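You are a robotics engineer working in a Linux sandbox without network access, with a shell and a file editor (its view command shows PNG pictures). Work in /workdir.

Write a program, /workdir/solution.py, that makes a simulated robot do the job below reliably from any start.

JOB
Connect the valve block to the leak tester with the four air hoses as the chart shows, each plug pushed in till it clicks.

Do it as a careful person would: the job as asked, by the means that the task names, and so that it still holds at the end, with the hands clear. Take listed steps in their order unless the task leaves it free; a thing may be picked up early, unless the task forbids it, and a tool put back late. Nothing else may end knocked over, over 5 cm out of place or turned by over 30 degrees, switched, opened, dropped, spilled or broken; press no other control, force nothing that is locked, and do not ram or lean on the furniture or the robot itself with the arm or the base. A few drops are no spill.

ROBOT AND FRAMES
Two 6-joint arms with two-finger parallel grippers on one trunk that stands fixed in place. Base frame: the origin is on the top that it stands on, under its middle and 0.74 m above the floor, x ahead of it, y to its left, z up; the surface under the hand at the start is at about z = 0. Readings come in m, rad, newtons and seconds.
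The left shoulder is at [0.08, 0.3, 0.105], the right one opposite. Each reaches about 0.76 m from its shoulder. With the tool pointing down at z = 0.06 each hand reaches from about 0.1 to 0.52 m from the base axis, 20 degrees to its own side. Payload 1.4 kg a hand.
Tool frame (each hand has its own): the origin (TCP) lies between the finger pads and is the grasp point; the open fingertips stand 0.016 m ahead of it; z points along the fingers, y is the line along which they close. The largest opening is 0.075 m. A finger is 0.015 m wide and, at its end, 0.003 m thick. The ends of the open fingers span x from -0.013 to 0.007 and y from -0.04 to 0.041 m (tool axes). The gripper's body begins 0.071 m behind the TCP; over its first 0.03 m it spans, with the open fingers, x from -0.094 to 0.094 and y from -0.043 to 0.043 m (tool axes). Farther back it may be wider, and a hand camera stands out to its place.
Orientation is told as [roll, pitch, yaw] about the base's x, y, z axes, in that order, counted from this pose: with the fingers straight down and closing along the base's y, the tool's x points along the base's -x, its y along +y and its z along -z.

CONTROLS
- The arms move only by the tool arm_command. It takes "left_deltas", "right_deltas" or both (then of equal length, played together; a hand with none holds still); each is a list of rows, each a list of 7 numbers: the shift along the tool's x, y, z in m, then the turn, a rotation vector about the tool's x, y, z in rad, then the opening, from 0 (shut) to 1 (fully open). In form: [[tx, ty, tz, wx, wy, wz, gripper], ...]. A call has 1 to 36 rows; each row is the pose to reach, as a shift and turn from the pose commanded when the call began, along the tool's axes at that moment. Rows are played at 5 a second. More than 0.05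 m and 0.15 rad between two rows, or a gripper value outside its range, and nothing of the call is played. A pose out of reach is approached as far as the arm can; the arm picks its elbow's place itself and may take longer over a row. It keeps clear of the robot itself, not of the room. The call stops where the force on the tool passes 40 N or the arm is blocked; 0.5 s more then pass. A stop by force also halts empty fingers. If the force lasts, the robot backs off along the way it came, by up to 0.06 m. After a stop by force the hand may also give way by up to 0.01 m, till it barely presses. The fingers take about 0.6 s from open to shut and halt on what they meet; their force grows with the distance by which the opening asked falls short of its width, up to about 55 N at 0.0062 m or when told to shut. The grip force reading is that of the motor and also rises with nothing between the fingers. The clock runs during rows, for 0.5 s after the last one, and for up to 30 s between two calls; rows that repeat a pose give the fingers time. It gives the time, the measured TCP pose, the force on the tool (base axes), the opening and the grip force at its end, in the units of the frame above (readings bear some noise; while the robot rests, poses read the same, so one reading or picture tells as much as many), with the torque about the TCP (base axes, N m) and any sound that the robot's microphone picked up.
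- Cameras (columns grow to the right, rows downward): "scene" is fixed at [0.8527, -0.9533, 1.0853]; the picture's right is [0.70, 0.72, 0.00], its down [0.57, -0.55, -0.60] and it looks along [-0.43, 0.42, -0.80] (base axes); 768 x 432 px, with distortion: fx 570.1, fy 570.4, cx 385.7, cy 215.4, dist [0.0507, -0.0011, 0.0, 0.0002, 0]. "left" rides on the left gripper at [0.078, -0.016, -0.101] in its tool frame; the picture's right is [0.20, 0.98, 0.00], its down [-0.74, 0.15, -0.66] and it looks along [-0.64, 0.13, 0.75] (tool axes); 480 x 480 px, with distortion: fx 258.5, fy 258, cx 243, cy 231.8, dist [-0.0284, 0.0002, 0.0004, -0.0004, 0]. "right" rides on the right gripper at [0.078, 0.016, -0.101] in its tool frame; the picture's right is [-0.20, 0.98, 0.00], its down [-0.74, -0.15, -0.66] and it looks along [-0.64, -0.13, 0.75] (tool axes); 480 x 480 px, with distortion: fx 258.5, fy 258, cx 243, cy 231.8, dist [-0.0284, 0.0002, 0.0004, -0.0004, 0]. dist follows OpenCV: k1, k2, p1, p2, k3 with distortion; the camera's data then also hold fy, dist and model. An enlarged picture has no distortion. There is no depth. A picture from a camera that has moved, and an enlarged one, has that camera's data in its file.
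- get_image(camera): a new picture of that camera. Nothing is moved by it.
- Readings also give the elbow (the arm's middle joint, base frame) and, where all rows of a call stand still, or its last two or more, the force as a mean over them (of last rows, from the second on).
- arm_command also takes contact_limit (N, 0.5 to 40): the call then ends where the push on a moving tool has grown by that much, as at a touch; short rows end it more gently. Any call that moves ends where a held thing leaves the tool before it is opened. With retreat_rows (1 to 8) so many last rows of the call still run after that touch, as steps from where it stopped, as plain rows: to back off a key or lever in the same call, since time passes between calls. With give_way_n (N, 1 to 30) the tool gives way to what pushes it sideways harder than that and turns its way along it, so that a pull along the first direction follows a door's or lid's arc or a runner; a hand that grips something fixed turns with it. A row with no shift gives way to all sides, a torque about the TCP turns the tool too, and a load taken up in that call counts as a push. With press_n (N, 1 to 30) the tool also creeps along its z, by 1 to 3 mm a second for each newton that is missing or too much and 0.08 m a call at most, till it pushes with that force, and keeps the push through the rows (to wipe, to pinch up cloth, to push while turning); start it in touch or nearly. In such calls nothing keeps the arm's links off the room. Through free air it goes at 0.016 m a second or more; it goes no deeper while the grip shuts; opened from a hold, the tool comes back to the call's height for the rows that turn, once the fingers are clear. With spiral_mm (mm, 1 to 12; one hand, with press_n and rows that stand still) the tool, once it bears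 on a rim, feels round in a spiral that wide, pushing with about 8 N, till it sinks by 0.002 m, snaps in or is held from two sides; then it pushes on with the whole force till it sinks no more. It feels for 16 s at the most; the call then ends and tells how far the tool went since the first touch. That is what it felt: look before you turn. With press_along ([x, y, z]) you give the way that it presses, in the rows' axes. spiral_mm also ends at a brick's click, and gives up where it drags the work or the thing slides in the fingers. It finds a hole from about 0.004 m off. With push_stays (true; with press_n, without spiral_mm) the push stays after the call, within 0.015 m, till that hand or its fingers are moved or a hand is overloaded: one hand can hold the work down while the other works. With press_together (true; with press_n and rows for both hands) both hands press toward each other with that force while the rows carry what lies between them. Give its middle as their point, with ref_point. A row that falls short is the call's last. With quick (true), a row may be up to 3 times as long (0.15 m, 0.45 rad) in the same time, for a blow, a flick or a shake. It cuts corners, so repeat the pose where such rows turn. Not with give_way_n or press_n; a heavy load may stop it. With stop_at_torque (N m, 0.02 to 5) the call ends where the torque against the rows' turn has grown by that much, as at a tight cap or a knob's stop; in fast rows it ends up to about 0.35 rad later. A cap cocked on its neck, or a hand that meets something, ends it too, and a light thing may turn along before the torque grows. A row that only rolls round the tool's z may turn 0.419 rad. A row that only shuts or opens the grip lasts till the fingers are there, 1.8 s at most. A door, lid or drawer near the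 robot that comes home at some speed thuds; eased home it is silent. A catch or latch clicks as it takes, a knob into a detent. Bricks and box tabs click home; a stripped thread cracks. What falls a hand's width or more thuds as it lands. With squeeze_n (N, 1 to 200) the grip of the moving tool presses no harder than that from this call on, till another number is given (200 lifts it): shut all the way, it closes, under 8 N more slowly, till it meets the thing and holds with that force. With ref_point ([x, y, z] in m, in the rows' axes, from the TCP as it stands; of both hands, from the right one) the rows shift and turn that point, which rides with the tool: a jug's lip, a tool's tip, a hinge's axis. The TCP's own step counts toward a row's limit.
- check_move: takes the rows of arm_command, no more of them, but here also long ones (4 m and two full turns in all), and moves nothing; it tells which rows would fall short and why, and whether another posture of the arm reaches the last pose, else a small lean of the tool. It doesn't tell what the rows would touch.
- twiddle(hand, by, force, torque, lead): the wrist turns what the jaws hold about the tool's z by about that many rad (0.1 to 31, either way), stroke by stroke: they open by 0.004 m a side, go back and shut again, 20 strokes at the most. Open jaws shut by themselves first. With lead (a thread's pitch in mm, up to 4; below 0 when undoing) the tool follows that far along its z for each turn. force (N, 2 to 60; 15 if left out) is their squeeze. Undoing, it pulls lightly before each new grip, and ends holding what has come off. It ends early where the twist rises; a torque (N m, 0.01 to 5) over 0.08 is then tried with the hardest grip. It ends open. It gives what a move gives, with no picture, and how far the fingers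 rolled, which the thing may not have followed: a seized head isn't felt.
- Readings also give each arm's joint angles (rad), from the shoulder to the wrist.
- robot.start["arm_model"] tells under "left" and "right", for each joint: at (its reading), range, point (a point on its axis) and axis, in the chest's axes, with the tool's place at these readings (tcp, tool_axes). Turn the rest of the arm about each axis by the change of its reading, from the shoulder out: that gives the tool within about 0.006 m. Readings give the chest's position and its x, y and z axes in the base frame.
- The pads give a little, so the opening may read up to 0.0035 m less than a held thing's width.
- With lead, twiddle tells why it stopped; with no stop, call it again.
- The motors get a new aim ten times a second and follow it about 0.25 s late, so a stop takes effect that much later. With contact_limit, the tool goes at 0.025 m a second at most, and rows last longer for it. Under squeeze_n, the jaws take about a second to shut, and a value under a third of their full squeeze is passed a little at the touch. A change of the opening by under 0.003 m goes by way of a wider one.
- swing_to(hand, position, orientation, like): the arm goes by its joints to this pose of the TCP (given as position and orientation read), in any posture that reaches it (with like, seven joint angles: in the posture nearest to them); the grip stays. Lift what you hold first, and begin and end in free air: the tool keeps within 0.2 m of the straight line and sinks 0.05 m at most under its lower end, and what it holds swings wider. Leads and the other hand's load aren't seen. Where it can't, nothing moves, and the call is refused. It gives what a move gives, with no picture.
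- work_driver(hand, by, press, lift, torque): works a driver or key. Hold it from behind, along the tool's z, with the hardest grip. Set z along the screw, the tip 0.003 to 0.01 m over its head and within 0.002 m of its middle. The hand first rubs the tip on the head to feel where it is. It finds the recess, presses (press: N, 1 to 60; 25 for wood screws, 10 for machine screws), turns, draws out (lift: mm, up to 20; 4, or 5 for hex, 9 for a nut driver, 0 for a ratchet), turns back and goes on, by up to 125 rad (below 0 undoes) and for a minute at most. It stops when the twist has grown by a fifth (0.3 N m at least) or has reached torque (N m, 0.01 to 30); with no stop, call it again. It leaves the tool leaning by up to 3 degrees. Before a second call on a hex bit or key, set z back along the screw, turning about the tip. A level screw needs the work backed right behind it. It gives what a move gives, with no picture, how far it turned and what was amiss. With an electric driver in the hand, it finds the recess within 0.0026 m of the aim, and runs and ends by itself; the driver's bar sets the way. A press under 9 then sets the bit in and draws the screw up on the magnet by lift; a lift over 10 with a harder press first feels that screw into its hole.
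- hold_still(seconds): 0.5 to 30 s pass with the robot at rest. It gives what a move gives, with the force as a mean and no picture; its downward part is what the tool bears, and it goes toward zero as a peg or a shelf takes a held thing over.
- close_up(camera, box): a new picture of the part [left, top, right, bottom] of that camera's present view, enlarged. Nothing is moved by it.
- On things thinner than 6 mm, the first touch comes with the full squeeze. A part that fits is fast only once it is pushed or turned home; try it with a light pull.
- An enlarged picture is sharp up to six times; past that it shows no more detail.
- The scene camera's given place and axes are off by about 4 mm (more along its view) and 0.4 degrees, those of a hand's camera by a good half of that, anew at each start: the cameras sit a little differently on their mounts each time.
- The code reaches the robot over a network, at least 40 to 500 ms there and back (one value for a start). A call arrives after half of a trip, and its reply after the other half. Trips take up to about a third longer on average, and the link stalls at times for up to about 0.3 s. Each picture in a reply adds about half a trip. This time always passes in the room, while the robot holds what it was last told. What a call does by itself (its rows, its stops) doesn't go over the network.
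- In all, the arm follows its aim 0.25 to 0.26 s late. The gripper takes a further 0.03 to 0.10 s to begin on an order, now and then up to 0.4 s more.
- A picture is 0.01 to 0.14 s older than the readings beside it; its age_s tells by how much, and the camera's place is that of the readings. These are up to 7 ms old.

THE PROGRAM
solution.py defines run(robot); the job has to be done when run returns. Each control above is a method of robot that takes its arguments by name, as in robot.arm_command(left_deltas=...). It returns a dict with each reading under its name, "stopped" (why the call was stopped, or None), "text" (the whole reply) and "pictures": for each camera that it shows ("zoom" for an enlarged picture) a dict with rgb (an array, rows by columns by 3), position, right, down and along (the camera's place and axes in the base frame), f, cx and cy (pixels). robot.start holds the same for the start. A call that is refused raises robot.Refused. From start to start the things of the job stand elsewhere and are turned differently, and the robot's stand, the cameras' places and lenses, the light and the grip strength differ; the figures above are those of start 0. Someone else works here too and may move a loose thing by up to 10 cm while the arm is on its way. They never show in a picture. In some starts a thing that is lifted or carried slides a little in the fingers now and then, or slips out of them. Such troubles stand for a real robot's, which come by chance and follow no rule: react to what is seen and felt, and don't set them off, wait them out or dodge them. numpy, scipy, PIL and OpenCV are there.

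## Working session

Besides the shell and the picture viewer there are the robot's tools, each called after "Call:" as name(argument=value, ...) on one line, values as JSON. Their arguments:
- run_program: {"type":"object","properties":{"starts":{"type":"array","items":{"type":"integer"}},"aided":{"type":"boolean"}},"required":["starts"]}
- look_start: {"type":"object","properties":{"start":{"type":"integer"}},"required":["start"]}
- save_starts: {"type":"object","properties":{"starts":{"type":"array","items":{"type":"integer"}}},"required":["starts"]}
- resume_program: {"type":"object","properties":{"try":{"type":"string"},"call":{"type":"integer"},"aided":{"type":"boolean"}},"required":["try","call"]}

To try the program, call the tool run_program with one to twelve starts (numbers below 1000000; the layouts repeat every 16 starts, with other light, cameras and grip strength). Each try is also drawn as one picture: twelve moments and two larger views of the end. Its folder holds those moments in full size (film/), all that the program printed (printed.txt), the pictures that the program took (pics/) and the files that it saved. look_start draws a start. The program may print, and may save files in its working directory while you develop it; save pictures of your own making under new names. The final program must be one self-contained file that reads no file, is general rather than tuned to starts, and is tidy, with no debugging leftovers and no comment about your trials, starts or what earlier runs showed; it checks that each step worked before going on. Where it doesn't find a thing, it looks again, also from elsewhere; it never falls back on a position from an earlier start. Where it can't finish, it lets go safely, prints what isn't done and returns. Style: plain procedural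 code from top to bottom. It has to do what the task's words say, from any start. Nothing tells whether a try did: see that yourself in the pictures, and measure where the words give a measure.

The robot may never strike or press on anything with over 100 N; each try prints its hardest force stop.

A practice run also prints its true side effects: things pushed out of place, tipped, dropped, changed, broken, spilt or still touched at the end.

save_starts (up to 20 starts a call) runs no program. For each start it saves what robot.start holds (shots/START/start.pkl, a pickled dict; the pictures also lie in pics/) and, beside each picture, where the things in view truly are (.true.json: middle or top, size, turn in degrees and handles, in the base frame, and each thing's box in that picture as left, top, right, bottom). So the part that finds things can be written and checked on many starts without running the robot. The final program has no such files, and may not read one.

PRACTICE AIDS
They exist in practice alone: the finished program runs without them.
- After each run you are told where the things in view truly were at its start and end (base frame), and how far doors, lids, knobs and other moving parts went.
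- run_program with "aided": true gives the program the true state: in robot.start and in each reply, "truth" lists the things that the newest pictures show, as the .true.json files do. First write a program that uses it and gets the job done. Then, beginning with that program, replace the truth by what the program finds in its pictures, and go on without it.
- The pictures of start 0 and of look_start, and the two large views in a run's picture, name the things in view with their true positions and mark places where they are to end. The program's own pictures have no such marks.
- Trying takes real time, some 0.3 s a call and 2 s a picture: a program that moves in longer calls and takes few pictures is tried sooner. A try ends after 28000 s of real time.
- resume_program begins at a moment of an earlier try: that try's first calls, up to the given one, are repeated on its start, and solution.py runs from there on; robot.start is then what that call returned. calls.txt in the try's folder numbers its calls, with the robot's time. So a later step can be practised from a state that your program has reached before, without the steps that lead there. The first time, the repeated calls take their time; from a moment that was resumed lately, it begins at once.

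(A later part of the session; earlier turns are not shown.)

View /workdir/view/a.png

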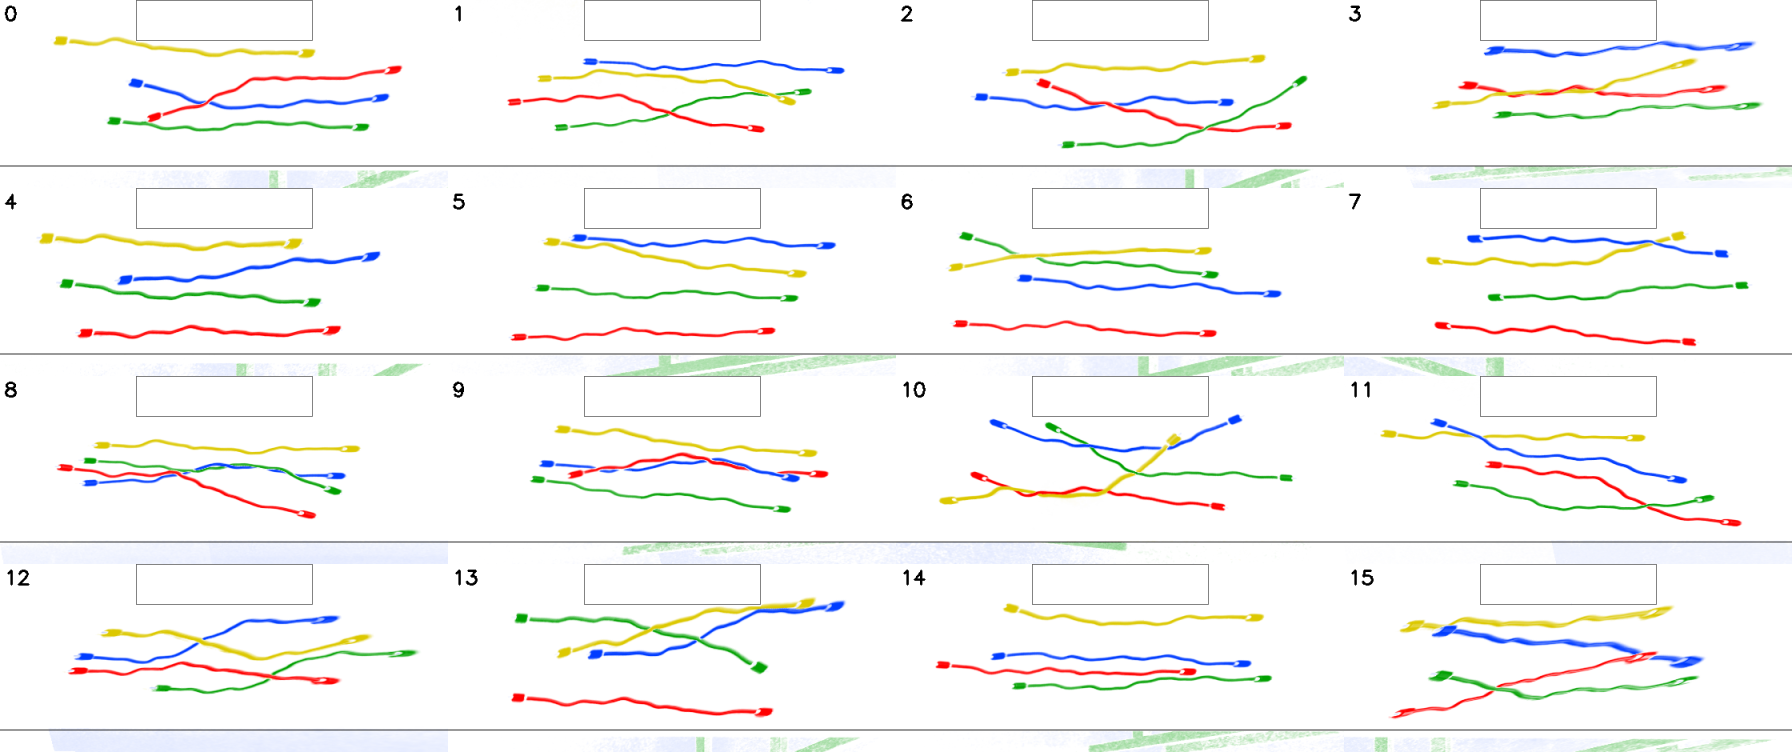

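```bash
cd /workdir/dev && wc -l p*.py && cat build.sh && cat p1_geom.py p2_motion.py
```

```text
   93 p0_labels.py
  204 p1_geom.py
  175 p2_motion.py
  338 p3_vision.py
  115 p4_scene.py
  389 p5_plan.py
  460 p6_job.py
   63 plug.py
 1837 total
#!/bin/bash
# build.sh [extra files]: solution.py from the parts
cd /workdir/dev; cat p1_geom.py p2_motion.py p0_labels.py p3_vision.py p4_scene.py p5_plan.py p6_job.py "$@" > ../solution.py; python3 -m py_compile ../solution.py; python3 -m pyflakes ../solution.py 2>/dev/null
"""Connect the valve block to the leak tester with four air hoses, as the chart shows.

A hand plugs in with its camera over the label strip of the unit. A plug that cannot be taken in the grip
needed for that is first laid down somewhere handier, by whichever hand reaches it.
"""
import itertools

import cv2
import numpy as np
from scipy.sparse import csgraph
from scipy.spatial import KDTree
from scipy.spatial.transform import Rotation

# ---------------------------------------------------------------- geometry

AHEAD, SIDE, UP = np.eye(3)
TOOL_DOWN = np.diag([-1.0, 1.0, -1.0])

PORT_STEP = 0.046       # between the ports of a unit; from one unit to the other it is twice that
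PORT_HEIGHT = 0.045
PORT_PLACES = PORT_STEP * np.array([-1.5, -0.5, 0.5, 1.5])
PORTS = {"valve": ["FILL", "VENT", "CLAMP", "LIFT"], "tester": ["1", "2", "3", "4"]}
UNIT_PLACES = {"valve": -2.5 * PORT_STEP, "tester": 2.5 * PORT_STEP}

# What each unit fills, as low and high corners in its frame: from the middle of its ports, x out of its face.
UNIT_BOXES = {
    "valve": [((-0.11, -0.1, -0.05), (0.0, 0.1, 0.037)),
              ((-0.105, -0.085, 0.0), (-0.028, 0.085, 0.06)),
              ((-0.105, -0.085, 0.0), (-0.073, 0.085, 0.086))],
    "tester": [((-0.11, -0.1, -0.05), (0.0, 0.1, 0.037)),
               ((-0.11, -0.018, 0.0), (-0.09, 0.018, 0.204)),
               ((-0.11, -0.022, 0.153), (-0.036, 0.022, 0.204))],
}


def unit(v):
    return np.asarray(v, float) / max(np.linalg.norm(v), 1e-12)


def wrap(angle):
    return (angle + np.pi) % (2 * np.pi) - np.pi


def level(heading):
    """Level unit vectors with these headings."""
    return np.stack([np.cos(heading), np.sin(heading), np.zeros_like(heading, float)], -1)


def heading_of(v):
    return np.arctan2(v[..., 1], v[..., 0])


def turn(vector):
    """Rotation matrix of a rotation vector."""
    return cv2.Rodrigues(np.asarray(vector, float))[0]


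def turn_of(matrix):
    """Rotation vector of a rotation matrix."""
    return Rotation.from_matrix(matrix).as_rotvec()


def turns(axis, angles):
    """Rotation matrices about one axis."""
    cross, angles = np.cross(np.eye(3), axis), np.asarray(angles, float)[..., None, None]
    return np.eye(3) + np.sin(angles) * cross + (1 - np.cos(angles)) * cross @ cross


def applied(matrices, vectors):
    return (matrices @ np.asarray(vectors, float)[..., None])[..., 0]


def placed(pose, points):
    """Points given in a pose's frame. A pose is a pair: origin and axes."""
    return pose[0] + np.asarray(points, float) @ pose[1].T


def chained(frame, pose):
    return placed(frame, pose[0]), frame[1] @ pose[1]


def relative(pose, frame):
    """The pose as seen from the frame."""
    return frame[1].T @ (pose[0] - frame[0]), frame[1].T @ pose[1]


def combinations(*values):
    """One array for each list of values, which together run through all their combinations."""
    return [grid.ravel() for grid in np.meshgrid(*values, indexing="ij")]


def camera_axes(pic):
    return np.array([pic["right"], pic["down"], pic["along"]]).T


def camera_pose(pic):
    return np.array(pic["position"]), Rotation.from_matrix(camera_axes(pic)).as_matrix()


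def tool_axes(heading, pitch=0.0, roll=0.0):
    """Tool over a level line: camera side toward heading, fingers pitched that way, then rolled about the line."""
    return turns(UP, np.asarray(heading) - np.pi) @ turns(AHEAD, roll) @ turns(SIDE, pitch) @ TOOL_DOWN


# ---------------------------------------------------------------- arm model

JOINTS = [0, 1, 3, 4, 5, 6]
UPRIGHT = np.array([0, 0, 0, 0, np.pi / 2, 0])      # joint angles with the arm and the tool straight up
LIMIT_MARGIN = 0.015
ROOM_BEHIND = 0.125                                 # between the robot's axis and the back of the bench
STRAIGHTEST_ELBOW = 0.58
ELBOW_RESERVE = np.array([0, 0, 0.06, 0, 0, 0])     # left out of plans, for corrections


def arm_model(start, hand):
    given = start["arm_model"][hand]
    chest = np.array(start["chest position"])
    low, high = np.array(given["range"])[JOINTS].T
    arm = {"at": np.array(given["at"])[JOINTS], "low": low + LIMIT_MARGIN, "high": high - LIMIT_MARGIN,
           "points": np.array(given["point"])[JOINTS] + chest,
           "axes": np.array([unit(given["axis"][j]) for j in JOINTS]),
           "tcp": np.array(given["tcp"]) + chest, "camera": [0.078, 0.016 if hand == "right" else -0.016, -0.101],
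           "tool": Rotation.from_matrix(np.array(given["tool_axes"]).T).as_matrix()}
    arm["low"][2] = STRAIGHTEST_ELBOW
    arm["tcp"], arm["tool"], arm["points"], arm["axes"] = forward(arm, UPRIGHT)
    arm["at"] = UPRIGHT
    return arm


def forward(arm, q):
    """TCP, tool axes, and a point on and the axis of each joint, for one or many sets of joint angles."""
    q = np.asarray(q, float)
    R, shift = np.broadcast_to(np.eye(3), q.shape[:-1] + (3, 3)), np.zeros(3)
    points, axes = [], []
    for k, (point, axis) in enumerate(zip(arm["points"], arm["axes"])):
        points.append(R @ point + shift)
        axes.append(R @ axis)
        R = R @ turns(axis, q[..., k] - arm["at"][k])
        shift = points[-1] - R @ point
    return R @ arm["tcp"] + shift, R @ arm["tool"], np.stack(points, -2), np.stack(axes, -2)


def inverse(arm, position, R):
    """Joint angles for one or many poses, limits aside. Out of reach, the elbow comes out straight."""
    base, shoulder, elbow, pitch_joint, yaw_joint, roll_joint = arm["points"]
    wrist_up = np.r_[roll_joint[:2], yaw_joint[2]]
    R = R @ arm["tool"].T
    wrist = position - R @ (arm["tcp"] - wrist_up) - base
    azimuth = heading_of(wrist)
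    R = turns(UP, -azimuth) @ R
    pitch = np.arctan2(R[..., 0, 2], R[..., 2, 2]) % (2 * np.pi)
    yaw, roll = -np.arcsin(np.clip(R[..., 1, 2], -1, 1)), np.arctan2(R[..., 1, 0], R[..., 1, 1])
    upper, fore, hand, offset = [v[2] + 1j * v[0] for v in (elbow - shoulder, pitch_joint - elbow,
                                                           wrist_up - pitch_joint, shoulder - base)]
    reach = wrist[..., 2] + 1j * np.hypot(wrist[..., 0], wrist[..., 1]) - offset - hand * np.exp(1j * pitch)
    cosine = (np.abs(reach) ** 2 - abs(upper) ** 2 - abs(fore) ** 2) / (2 * abs(upper * fore))
    bend = np.arccos(np.clip(cosine, -1, 1)) - np.angle(fore / upper)
    lean = np.angle(reach / (upper + fore * np.exp(1j * bend)))
    signs = np.sign(arm["axes"][range(6), [2, 1, 1, 1, 0, 2]])
    return arm["at"] + signs * np.stack([azimuth, lean, bend, pitch - lean - bend, yaw, roll], -1)


def slack(arm, q):
    """By how much the joint nearest to a limit stays inside it."""
    return np.minimum(q - arm["low"], arm["high"] - q).min(-1)


def fingertip_drop(R, opening):
    """How far the lowest corner of the fingers' ends lies below the TCP."""
    return np.maximum(-0.006 * R[..., 2, 0], 0.004 * R[..., 2, 0]) + (opening / 2 + 0.002) * np.abs(R[..., 2, 1]) \
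        - 0.016 * R[..., 2, 2]


def arm_spheres(arm, q, opening):
    """Centres and radii of spheres that cover the arm."""
    tcp, tool, points, axes = forward(arm, q)
    half, hand = opening / 2, [arm["camera"] + [0.019], [0.04, 0, -0.118, 0.018], [-0.044, 0, -0.13, 0.035]]
    for side in (-1, 1):
        hand += [[0.001, side * half, 0.011, 0.005], [-0.001, side * (half + 0.002), -0.005, 0.007],
                 [-0.002, side * (half + 0.005), -0.02, 0.008], [-0.028, side * (half + 0.005), -0.024, 0.008]]
        hand += [[x, side * (half + 0.019), z, 0.011] for x, z in
                 ((-0.004, -0.042), (-0.004, -0.062), (-0.045, -0.05), (-0.085, -0.065))]
        hand += [[x, side * 0.03, -0.088, 0.016] for x in (-0.008, -0.045, -0.08)]
    hand = np.array(hand)
    shoulder, elbow, pitch_joint, yaw_joint = (points[..., k:k + 1, :] for k in (1, 2, 3, 4))
    centres = [tcp[..., None, :] + hand[:, :3] @ np.swapaxes(tool, -1, -2),
               shoulder + (elbow - shoulder) * np.linspace(0.3, 1, 8)[:, None],
               elbow + (pitch_joint - elbow) * np.linspace(0.15, 1, 7)[:, None],
               yaw_joint + axes[..., 4:5, :] * np.array([[-0.04], [0.0], [0.04]])]
    return np.concatenate(centres, -2), np.r_[hand[:, 3], [0.06] * 8, [0.05] * 7, [0.04] * 3]


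def clearance(arm, q, opening, boxes):
    """Least distance of the arm from the boxes (frame, low corner, high corner), the wall and the bench."""
    centres, radii = arm_spheres(arm, q, opening)
    least = np.min((centres[..., 2] - radii)[..., radii > 0.0075], axis=-1)      # the fingertips may touch the bench
    least = np.minimum(least, np.min(centres[..., 0] - radii, axis=-1) + ROOM_BEHIND)
    for frame, low, high in boxes:
        local = (centres - frame[0]) @ frame[1]
        outside = np.maximum(np.maximum(low - local, local - high), 0)
        least = np.minimum(least, np.min(np.linalg.norm(outside, axis=-1) - radii, axis=-1))
    return least


# ---------------------------------------------------------------- motion

HANDS = ("left", "right")
FULL_OPENING = 0.075
JOINT_STIFFNESS = np.array([80.0, 80.0, 80.0, 10.0, 10.0, 10.0])
JOINT_PLAY = np.array([0.008, 0.024, 0.015, 0.018, 0.016, 0.020])   # how far friction lets each joint trail
PARKED = np.array([0, -0.42, 1.85, 1.47, np.pi / 2, 0])


def make_bot(robot):
    """The robot and what is known of it and of the bench.

    For each hand, "q" holds the joint angles as read and "aim" as commanded. "model" turns them into the poses
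    of readings and commands, "arm" into true poses, such as "pose".
    """
    start = robot.start
    bot = {"robot": robot, "reading": start, "clicks": 0, "q": {}, "aim": {}, "pose": {},
           "row": None, "chart": None, "scene shift": np.zeros(3),
           "done": {}, "tries": [], "moved": None, "failed": [], "missed": [], "reversed": [],
           "model": {hand: arm_model(start, hand) for hand in HANDS},
           "arm": {hand: arm_model(start, hand) for hand in HANDS},
           "mount": {hand: relative(read_pose(start, hand), camera_pose(start["pictures"][hand])) for hand in HANDS},
           "opening": {hand: FULL_OPENING for hand in HANDS}, "bumps": {hand: [] for hand in HANDS},
           "lag": {hand: np.array([-JOINT_PLAY, JOINT_PLAY]) for hand in HANDS}}
    for hand in HANDS:
        note_pose(bot, hand, read_pose(start, hand))
    return bot


def read_pose(reading, hand):
    R = Rotation.from_euler("xyz", reading[hand + "_orientation"]).as_matrix() @ TOOL_DOWN
    return np.array(reading[hand + "_position"]), R


def note_pose(bot, hand, pose):
    bot["q"][hand] = inverse(bot["model"][hand], *pose)
    bot["pose"][hand] = forward(bot["arm"][hand], bot["q"][hand])[:2]


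def call(bot, control, **arguments):
    reply = getattr(bot["robot"], control)(**arguments)
    if "right_position" in reply:
        bot["reading"] = reply
        for hand in HANDS:
            note_pose(bot, hand, read_pose(reply, hand))
    heard = [line for line in reply["text"].splitlines() if line.startswith("heard")]
    bot["clicks"] += any("snap" in line or "click" in line for line in heard)
    return reply


def reset_aims(bot):
    """Make the commanded poses known again, which a stop changes for both hands: rows count from them."""
    for hand in HANDS:
        position, R = read_pose(bot["reading"], hand)
        bot["aim"][hand] = inverse(bot["model"][hand], position, R)
        try:
            call(bot, "swing_to", hand=hand, position=position.tolist(), like=bot["reading"][hand + "_joint angles"],
                 orientation=Rotation.from_matrix(R @ TOOL_DOWN).as_euler("xyz").tolist())
        except bot["robot"].Refused:
            pass


def play(bot, hand, steps, opening=None):
    """Command these joint angles, one set a row. Returns whether all of them were played."""
    if opening is not None:
        bot["opening"][hand] = opening
    model, grip = bot["model"][hand], float(np.clip(bot["opening"][hand] / FULL_OPENING, 0, 1))
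    for first in range(0, len(steps), 36):
        part, start = steps[first:first + 36], forward(model, bot["aim"][hand])[:2]
        moves = [relative(forward(model, q)[:2], start) for q in part]
        reply = call(bot, "arm_command",
                     **{hand + "_deltas": [[*shift.tolist(), *turn_of(R).tolist(), grip] for shift, R in moves]})
        if reply["stopped"] or hand + " hand out of reach" in reply["text"]:
            reset_aims(bot)
            return False
        bot["aim"][hand] = part[-1]
    return True


def play_route(bot, hand, route, opening=None):
    """Go through the joint angles, in rows short enough to be accepted."""
    model, steps = bot["model"][hand], [bot["aim"][hand]]
    for goal in np.clip(route, model["low"] - ELBOW_RESERVE, model["high"]):
        for count in range(2, 100):
            leg = np.linspace(steps[-1], goal, count)
            tcp, R = forward(model, leg)[:2]
            cosines = (np.sum(R[1:] * R[:-1], axis=(1, 2)) - 1) / 2
            if np.linalg.norm(np.diff(tcp, axis=0), axis=1).max() < 0.048 and cosines.min() > np.cos(0.145):
                break
        steps += list(leg[1:])
    return play(bot, hand, steps[1:], opening)


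def straight_route(arm, start, goal, step):
    """Joint angles along the straight line from one pose to another."""
    spin = turn_of(goal[1] @ start[1].T)
    count = int(max(1, np.ceil(np.linalg.norm(goal[0] - start[0]) / step), np.ceil(np.linalg.norm(spin) / 0.13)))
    return [inverse(arm, start[0] + (goal[0] - start[0]) * s, turn(spin * s) @ start[1])
            for s in np.arange(1, count + 1) / count]


def set_opening(bot, hand, opening):
    play(bot, hand, [bot["aim"][hand]], opening)
    return bot["reading"][hand + "_opening"]


def nudge(bot, hand, position, R, step=0.01, learn=True):
    """Short straight move to a pose. Each joint is led by as much as it was last seen to trail."""
    lag, route = bot["lag"][hand], straight_route(bot["arm"][hand], bot["pose"][hand], (position, R), step)
    change = route[-1] - bot["q"][hand]
    moving, way = np.abs(change) > 0.0015, (change > 0).astype(int)
    lead = np.where(moving, lag[way, range(6)], bot["aim"][hand] - bot["q"][hand])
    done = play_route(bot, hand, [q + lead for q in route + route[-1:]])
    if done and learn:
        usual = (2 * way - 1) * JOINT_PLAY
        trail = np.clip(bot["aim"][hand] - bot["q"][hand], usual - JOINT_PLAY, usual + JOINT_PLAY)
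        lag[way[moving], np.flatnonzero(moving)] = trail[moving]
    return done


def rise(bot, hand, height=0.05):
    """Lift the hand straight up or, too far out for that, by the shoulder."""
    arm, (position, R) = bot["arm"][hand], bot["pose"][hand]
    if slack(arm, inverse(arm, position + UP * height, R) + ELBOW_RESERVE / 2) > 0:
        return nudge(bot, hand, position + UP * height, R, 0.02, learn=False)
    return play_route(bot, hand, [resting(bot, hand) - [0, 2.2 * height + JOINT_PLAY[1], 0, 0, 0, 0]])


def resting(bot, hand):
    """Joint angles to command so that the arm stays where it is without pushing."""
    return bot["q"][hand] + bot["lag"][hand].mean(0)


def lean(arm, q, point, force):
    """Joint angles to command so that the soft arm, resting at q, pushes with that force at that point."""
    _, _, points, axes = forward(arm, q)
    return q + np.cross(axes, point - points) @ force / JOINT_STIFFNESS


def travel(bot, hand, goal, opening=None):
    """Go to these joint angles through free air, by the shortest of many routes that keeps off everything."""
    arm, random = bot["arm"][hand], np.random.default_rng(0)
    start, daring = bot["aim"][hand], np.linspace(0, 1, 240)[:, None, None]
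    shares = (1 - daring) * [[1 / 3], [2 / 3]] + daring * np.sort(random.uniform(size=(240, 2, 6)), axis=1)
    detours = daring * random.uniform([-0.3, -0.6, -0.8, -0.3, 0, 0], [0.2, 0.2, 0.3, 0.3, 0, 0], (240, 2, 6))
    vias = np.clip(start + (goal - start) * shares + detours, arm["low"], arm["high"])
    corners = np.concatenate([start + 0 * daring, vias, goal + 0 * daring], axis=1)
    q = np.array([np.interp(np.linspace(0, 3, 28), range(4), weights) for weights in np.eye(4)]).T @ corners
    tcp = forward(arm, q)[0]
    clear = clearance(arm, q, max(opening or 0, bot["opening"][hand], PLUG_WIDTH), obstacles(bot))
    clear = np.minimum(clear, tcp[..., 2] - 0.04)
    for bump in bot["bumps"][hand]:
        clear = np.minimum(clear, 0.1 * np.abs(q - bump)[..., :3].max(-1) - 0.01)
    wanted = np.minimum(0.035, np.minimum(*[clear[0, k] + 0.25 * np.linalg.norm(tcp - tcp[0, k], axis=-1)
                                            for k in (0, -1)]))
    length = np.linalg.norm(np.diff(tcp, axis=1), axis=-1).sum(1) + 0.1 * np.abs(np.diff(q, axis=1)).max(-1).sum(1)
    best = np.argmin(length + 30 * np.maximum(wanted - clear, 0).max(1))
    if clear[best].min() < min(0, *clear[0, [0, -1]]) - 0.003:
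        return False
    arrived = play_route(bot, hand, corners[best, 1:], opening)
    if not arrived:
        bot["bumps"][hand].append(bot["q"][hand])
    return arrived


def park(bot, hand):
    if np.abs(bot["aim"][hand] - PARKED).max() > 0.05 and not travel(bot, hand, PARKED) and rise(bot, hand):
        travel(bot, hand, PARKED)


def park_both(bot):
    for hand in HANDS:
        park(bot, hand)
```

```bash
cd /workdir/dev && cat p4_scene.py
```

```text
# ---------------------------------------------------------------- the units and the chart

BENCH = (-0.25, -1.05), (0.7, 0.6)
CHART_HEIGHT = 0.115    # of the middle of its coloured bars
CHART_LEAN = 0.52
CHART_ROWS = 0.0463 * np.array([-1.5, -0.5, 0.5, 1.5])
BAR_SIZE = (0.179, 0.027)
CHART_CELLS = {"valve": (-0.143, 0.023), "tester": (0.142, 0.029)}      # place across the chart, height of the print


def find_row(bot, camera):
    """Pose of the middle of the row of ports, as this camera's data make it appear, or None."""
    outlines = [outline for name, place in UNIT_PLACES.items() for outline in label_outlines(name, place)]
    pic = look(bot, camera)
    centre = (np.array([0.35, -0.2, PORT_HEIGHT]), np.eye(3))
    best = (None, 0.72)
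    tried = []
    for guess in search_label(pic, outlines, centre, (-0.23, 0.23), 0.002, 0.4, np.arange(-0.6, 0.61, 0.04), [0]):
        if len(tried) == 8 or best[1] > 0.8:
            break
        if all(np.linalg.norm(guess[0] - place) > 0.04 for place in tried):
            tried.append(guess[0])
            zoom = zoom_on(bot, camera, pic, placed(guess, box_corners((-0.06, -0.24, 0.037), (0.03, 0.24, 0.037))))
            closer = search_label(zoom, outlines, guess, (-0.215, 0.215), 0.0006, 0.04,
                                  np.arange(-0.12, 0.121, 0.015), np.arange(-0.018, 0.02, 0.009))
            fits = [fit_label(zoom, outlines, pose) for pose in closer[:4]]
            best = max([best] + [fit for fit in fits if abs(fit[0][0][2] - PORT_HEIGHT) < 0.035], key=lambda fit: fit[1])
    return best[0]


def levelled(pic, row):
    """The shift of the camera that brings the apparent row to its true height, and the row's pose after it."""
    ray = unit(row[0] - pic["position"])
    doubt = np.eye(3) + 2 * np.outer(ray, ray)      # distances along the view are the less certain
    shift = doubt[2] / doubt[2, 2] * (PORT_HEIGHT - row[0][2])
    return shift, (row[0] + shift, turns(UP, heading_of(row[1][:, 1]) - np.pi / 2))


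def chart_axes(heading):
    """Across the chart, down it and into it, for a chart that faces that way."""
    across = level(heading + np.pi / 2)
    down = level(heading) * np.sin(CHART_LEAN) - UP * np.cos(CHART_LEAN)
    return np.array([across, down, np.cross(across, down)]).T


def search_chart(pic):
    """The pose at which the picture best shows four bars of the hoses' colours."""
    colours = np.dstack(list(colour_maps(pic).values()))
    places = bench_grid(*BENCH, CHART_HEIGHT, 0.008)
    pixels = project(pic, places)
    near = cv2.dilate(colours, np.ones((3, 3)), iterations=int(0.05 * np.median(pixels_per_metre(pic, places))) + 8)
    places = places[in_view(pic, pixels) & (sample(near, pixels).min(-1) > 0.4)]
    spots = np.array([[across, down + off, 0] for down in CHART_ROWS for across, off in
                      ((-0.08, 0.008), (-0.05, -0.008), (0.05, 0.008), (0.08, -0.008), (-0.1, 0), (0.1, 0))])
    best = (1.2, None)
    for heading in np.radians(np.arange(0, 360, 8)) if len(places) else []:
        axes = chart_axes(heading)
        shown = sample(colours, project(pic, places[:, None] + spots @ axes.T)).reshape(-1, 4, 6, 4)
        bars = shown[:, :, :4].mean(2) - shown[:, :, 4:].mean(2)
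        score = np.minimum(bars.max(1).sum(1), bars.max(2).sum(1)) * ((places - pic["position"]) @ axes[:, 2] > 0)
        if score.max() > best[0]:
            best = (score.max(), (places[score.argmax()], axes))
    return best[1]


def match_print(pic, chart, name, row):
    """How well each port name of a unit matches the print in that row of the chart."""
    across, height = CHART_CELLS[name]
    cell, scores = 0.0008, []
    u, v = np.meshgrid(np.arange(-0.047, 0.047, cell) + across, np.arange(-0.018, 0.018, cell) + row)
    pixels = project(pic, placed(chart, np.stack([u, v, 0 * u], -1)))
    view = sample(pic["rgb"].astype(np.float32).mean(2), pixels)
    view[~in_view(pic, pixels)] = np.percentile(view, 75)
    strip, *letters = label_outlines(name)
    for place in PORT_PLACES:
        word = [outline for outline in letters if abs(outline[:, 1].mean() - place) < PORT_STEP / 2]
        low, high = np.vstack(word).min(0), np.vstack(word).max(0)
        size = cell * (high[0] - low[0]) / height
        half = 0.004 if name == "valve" else 0.008
        image = draw_outlines([strip + [0.004, 0.01, 0] * np.sign(strip - strip.mean(0))] + word, size,
                              (low[0] - size, high[0] + size), (low[1] - half, high[1] + half))
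        widths = [min(view.shape[1], int(image.shape[1] * stretch)) for stretch in (0.85, 0.92, 1, 1.08)]
        templates = [cv2.GaussianBlur(cv2.resize(image, (width, len(image))), (0, 0), 0.8) for width in widths]
        scores.append(max(cv2.matchTemplate(view, template, cv2.TM_CCOEFF_NORMED).max() for template in templates))
    return scores


def best_order(scores):
    """For each row its column, no column twice; None if another order fits nearly as well."""
    totals = sorted((sum(row[k] for row, k in zip(scores, order)), order)
                    for order in itertools.permutations(range(4)))
    return totals[-1][1] if totals[-1][0] > 2.2 and totals[-1][0] - totals[-2][0] > 0.15 else None


def read_chart(bot, camera):
    """The chart's pose and, for each colour, its port on each unit; either may be None."""
    pic = look(bot, camera)
    chart = search_chart(pic)
    if chart is None:
        return None, None
    zoom = zoom_on(bot, camera, pic, placed(chart, box_corners((-0.21, -0.11, 0), (0.21, 0.11, 0))))
    colours = np.dstack(list(colour_maps(zoom).values()))
    bar = np.array([[-1, -1], [1, -1], [1, 1], [-1, 1]]) * BAR_SIZE / 2
    edges = outline_edges([np.c_[bar + [0, row], np.zeros(4)] for row in CHART_ROWS], 0.002)
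    fitted, share = fit_edges(zoom, colours.max(2), edges, chart, (14, 10, 6, 4, 4), (20, 20, 20))
    if share < 0.5:
        return chart, None
    spots = [[[across, row, 0] for across in (-0.07, -0.05, 0.05, 0.07)] for row in CHART_ROWS]
    orders = [best_order(sample(colours, project(zoom, placed(fitted, spots))).mean(1))]
    orders += [best_order([match_print(zoom, fitted, name, row) for row in CHART_ROWS]) for name in PORTS]
    if None in orders:
        return chart, None
    return chart, {list(COLOURS)[colour]: {"valve": valve, "tester": tester} for colour, valve, tester in zip(*orders)}
```

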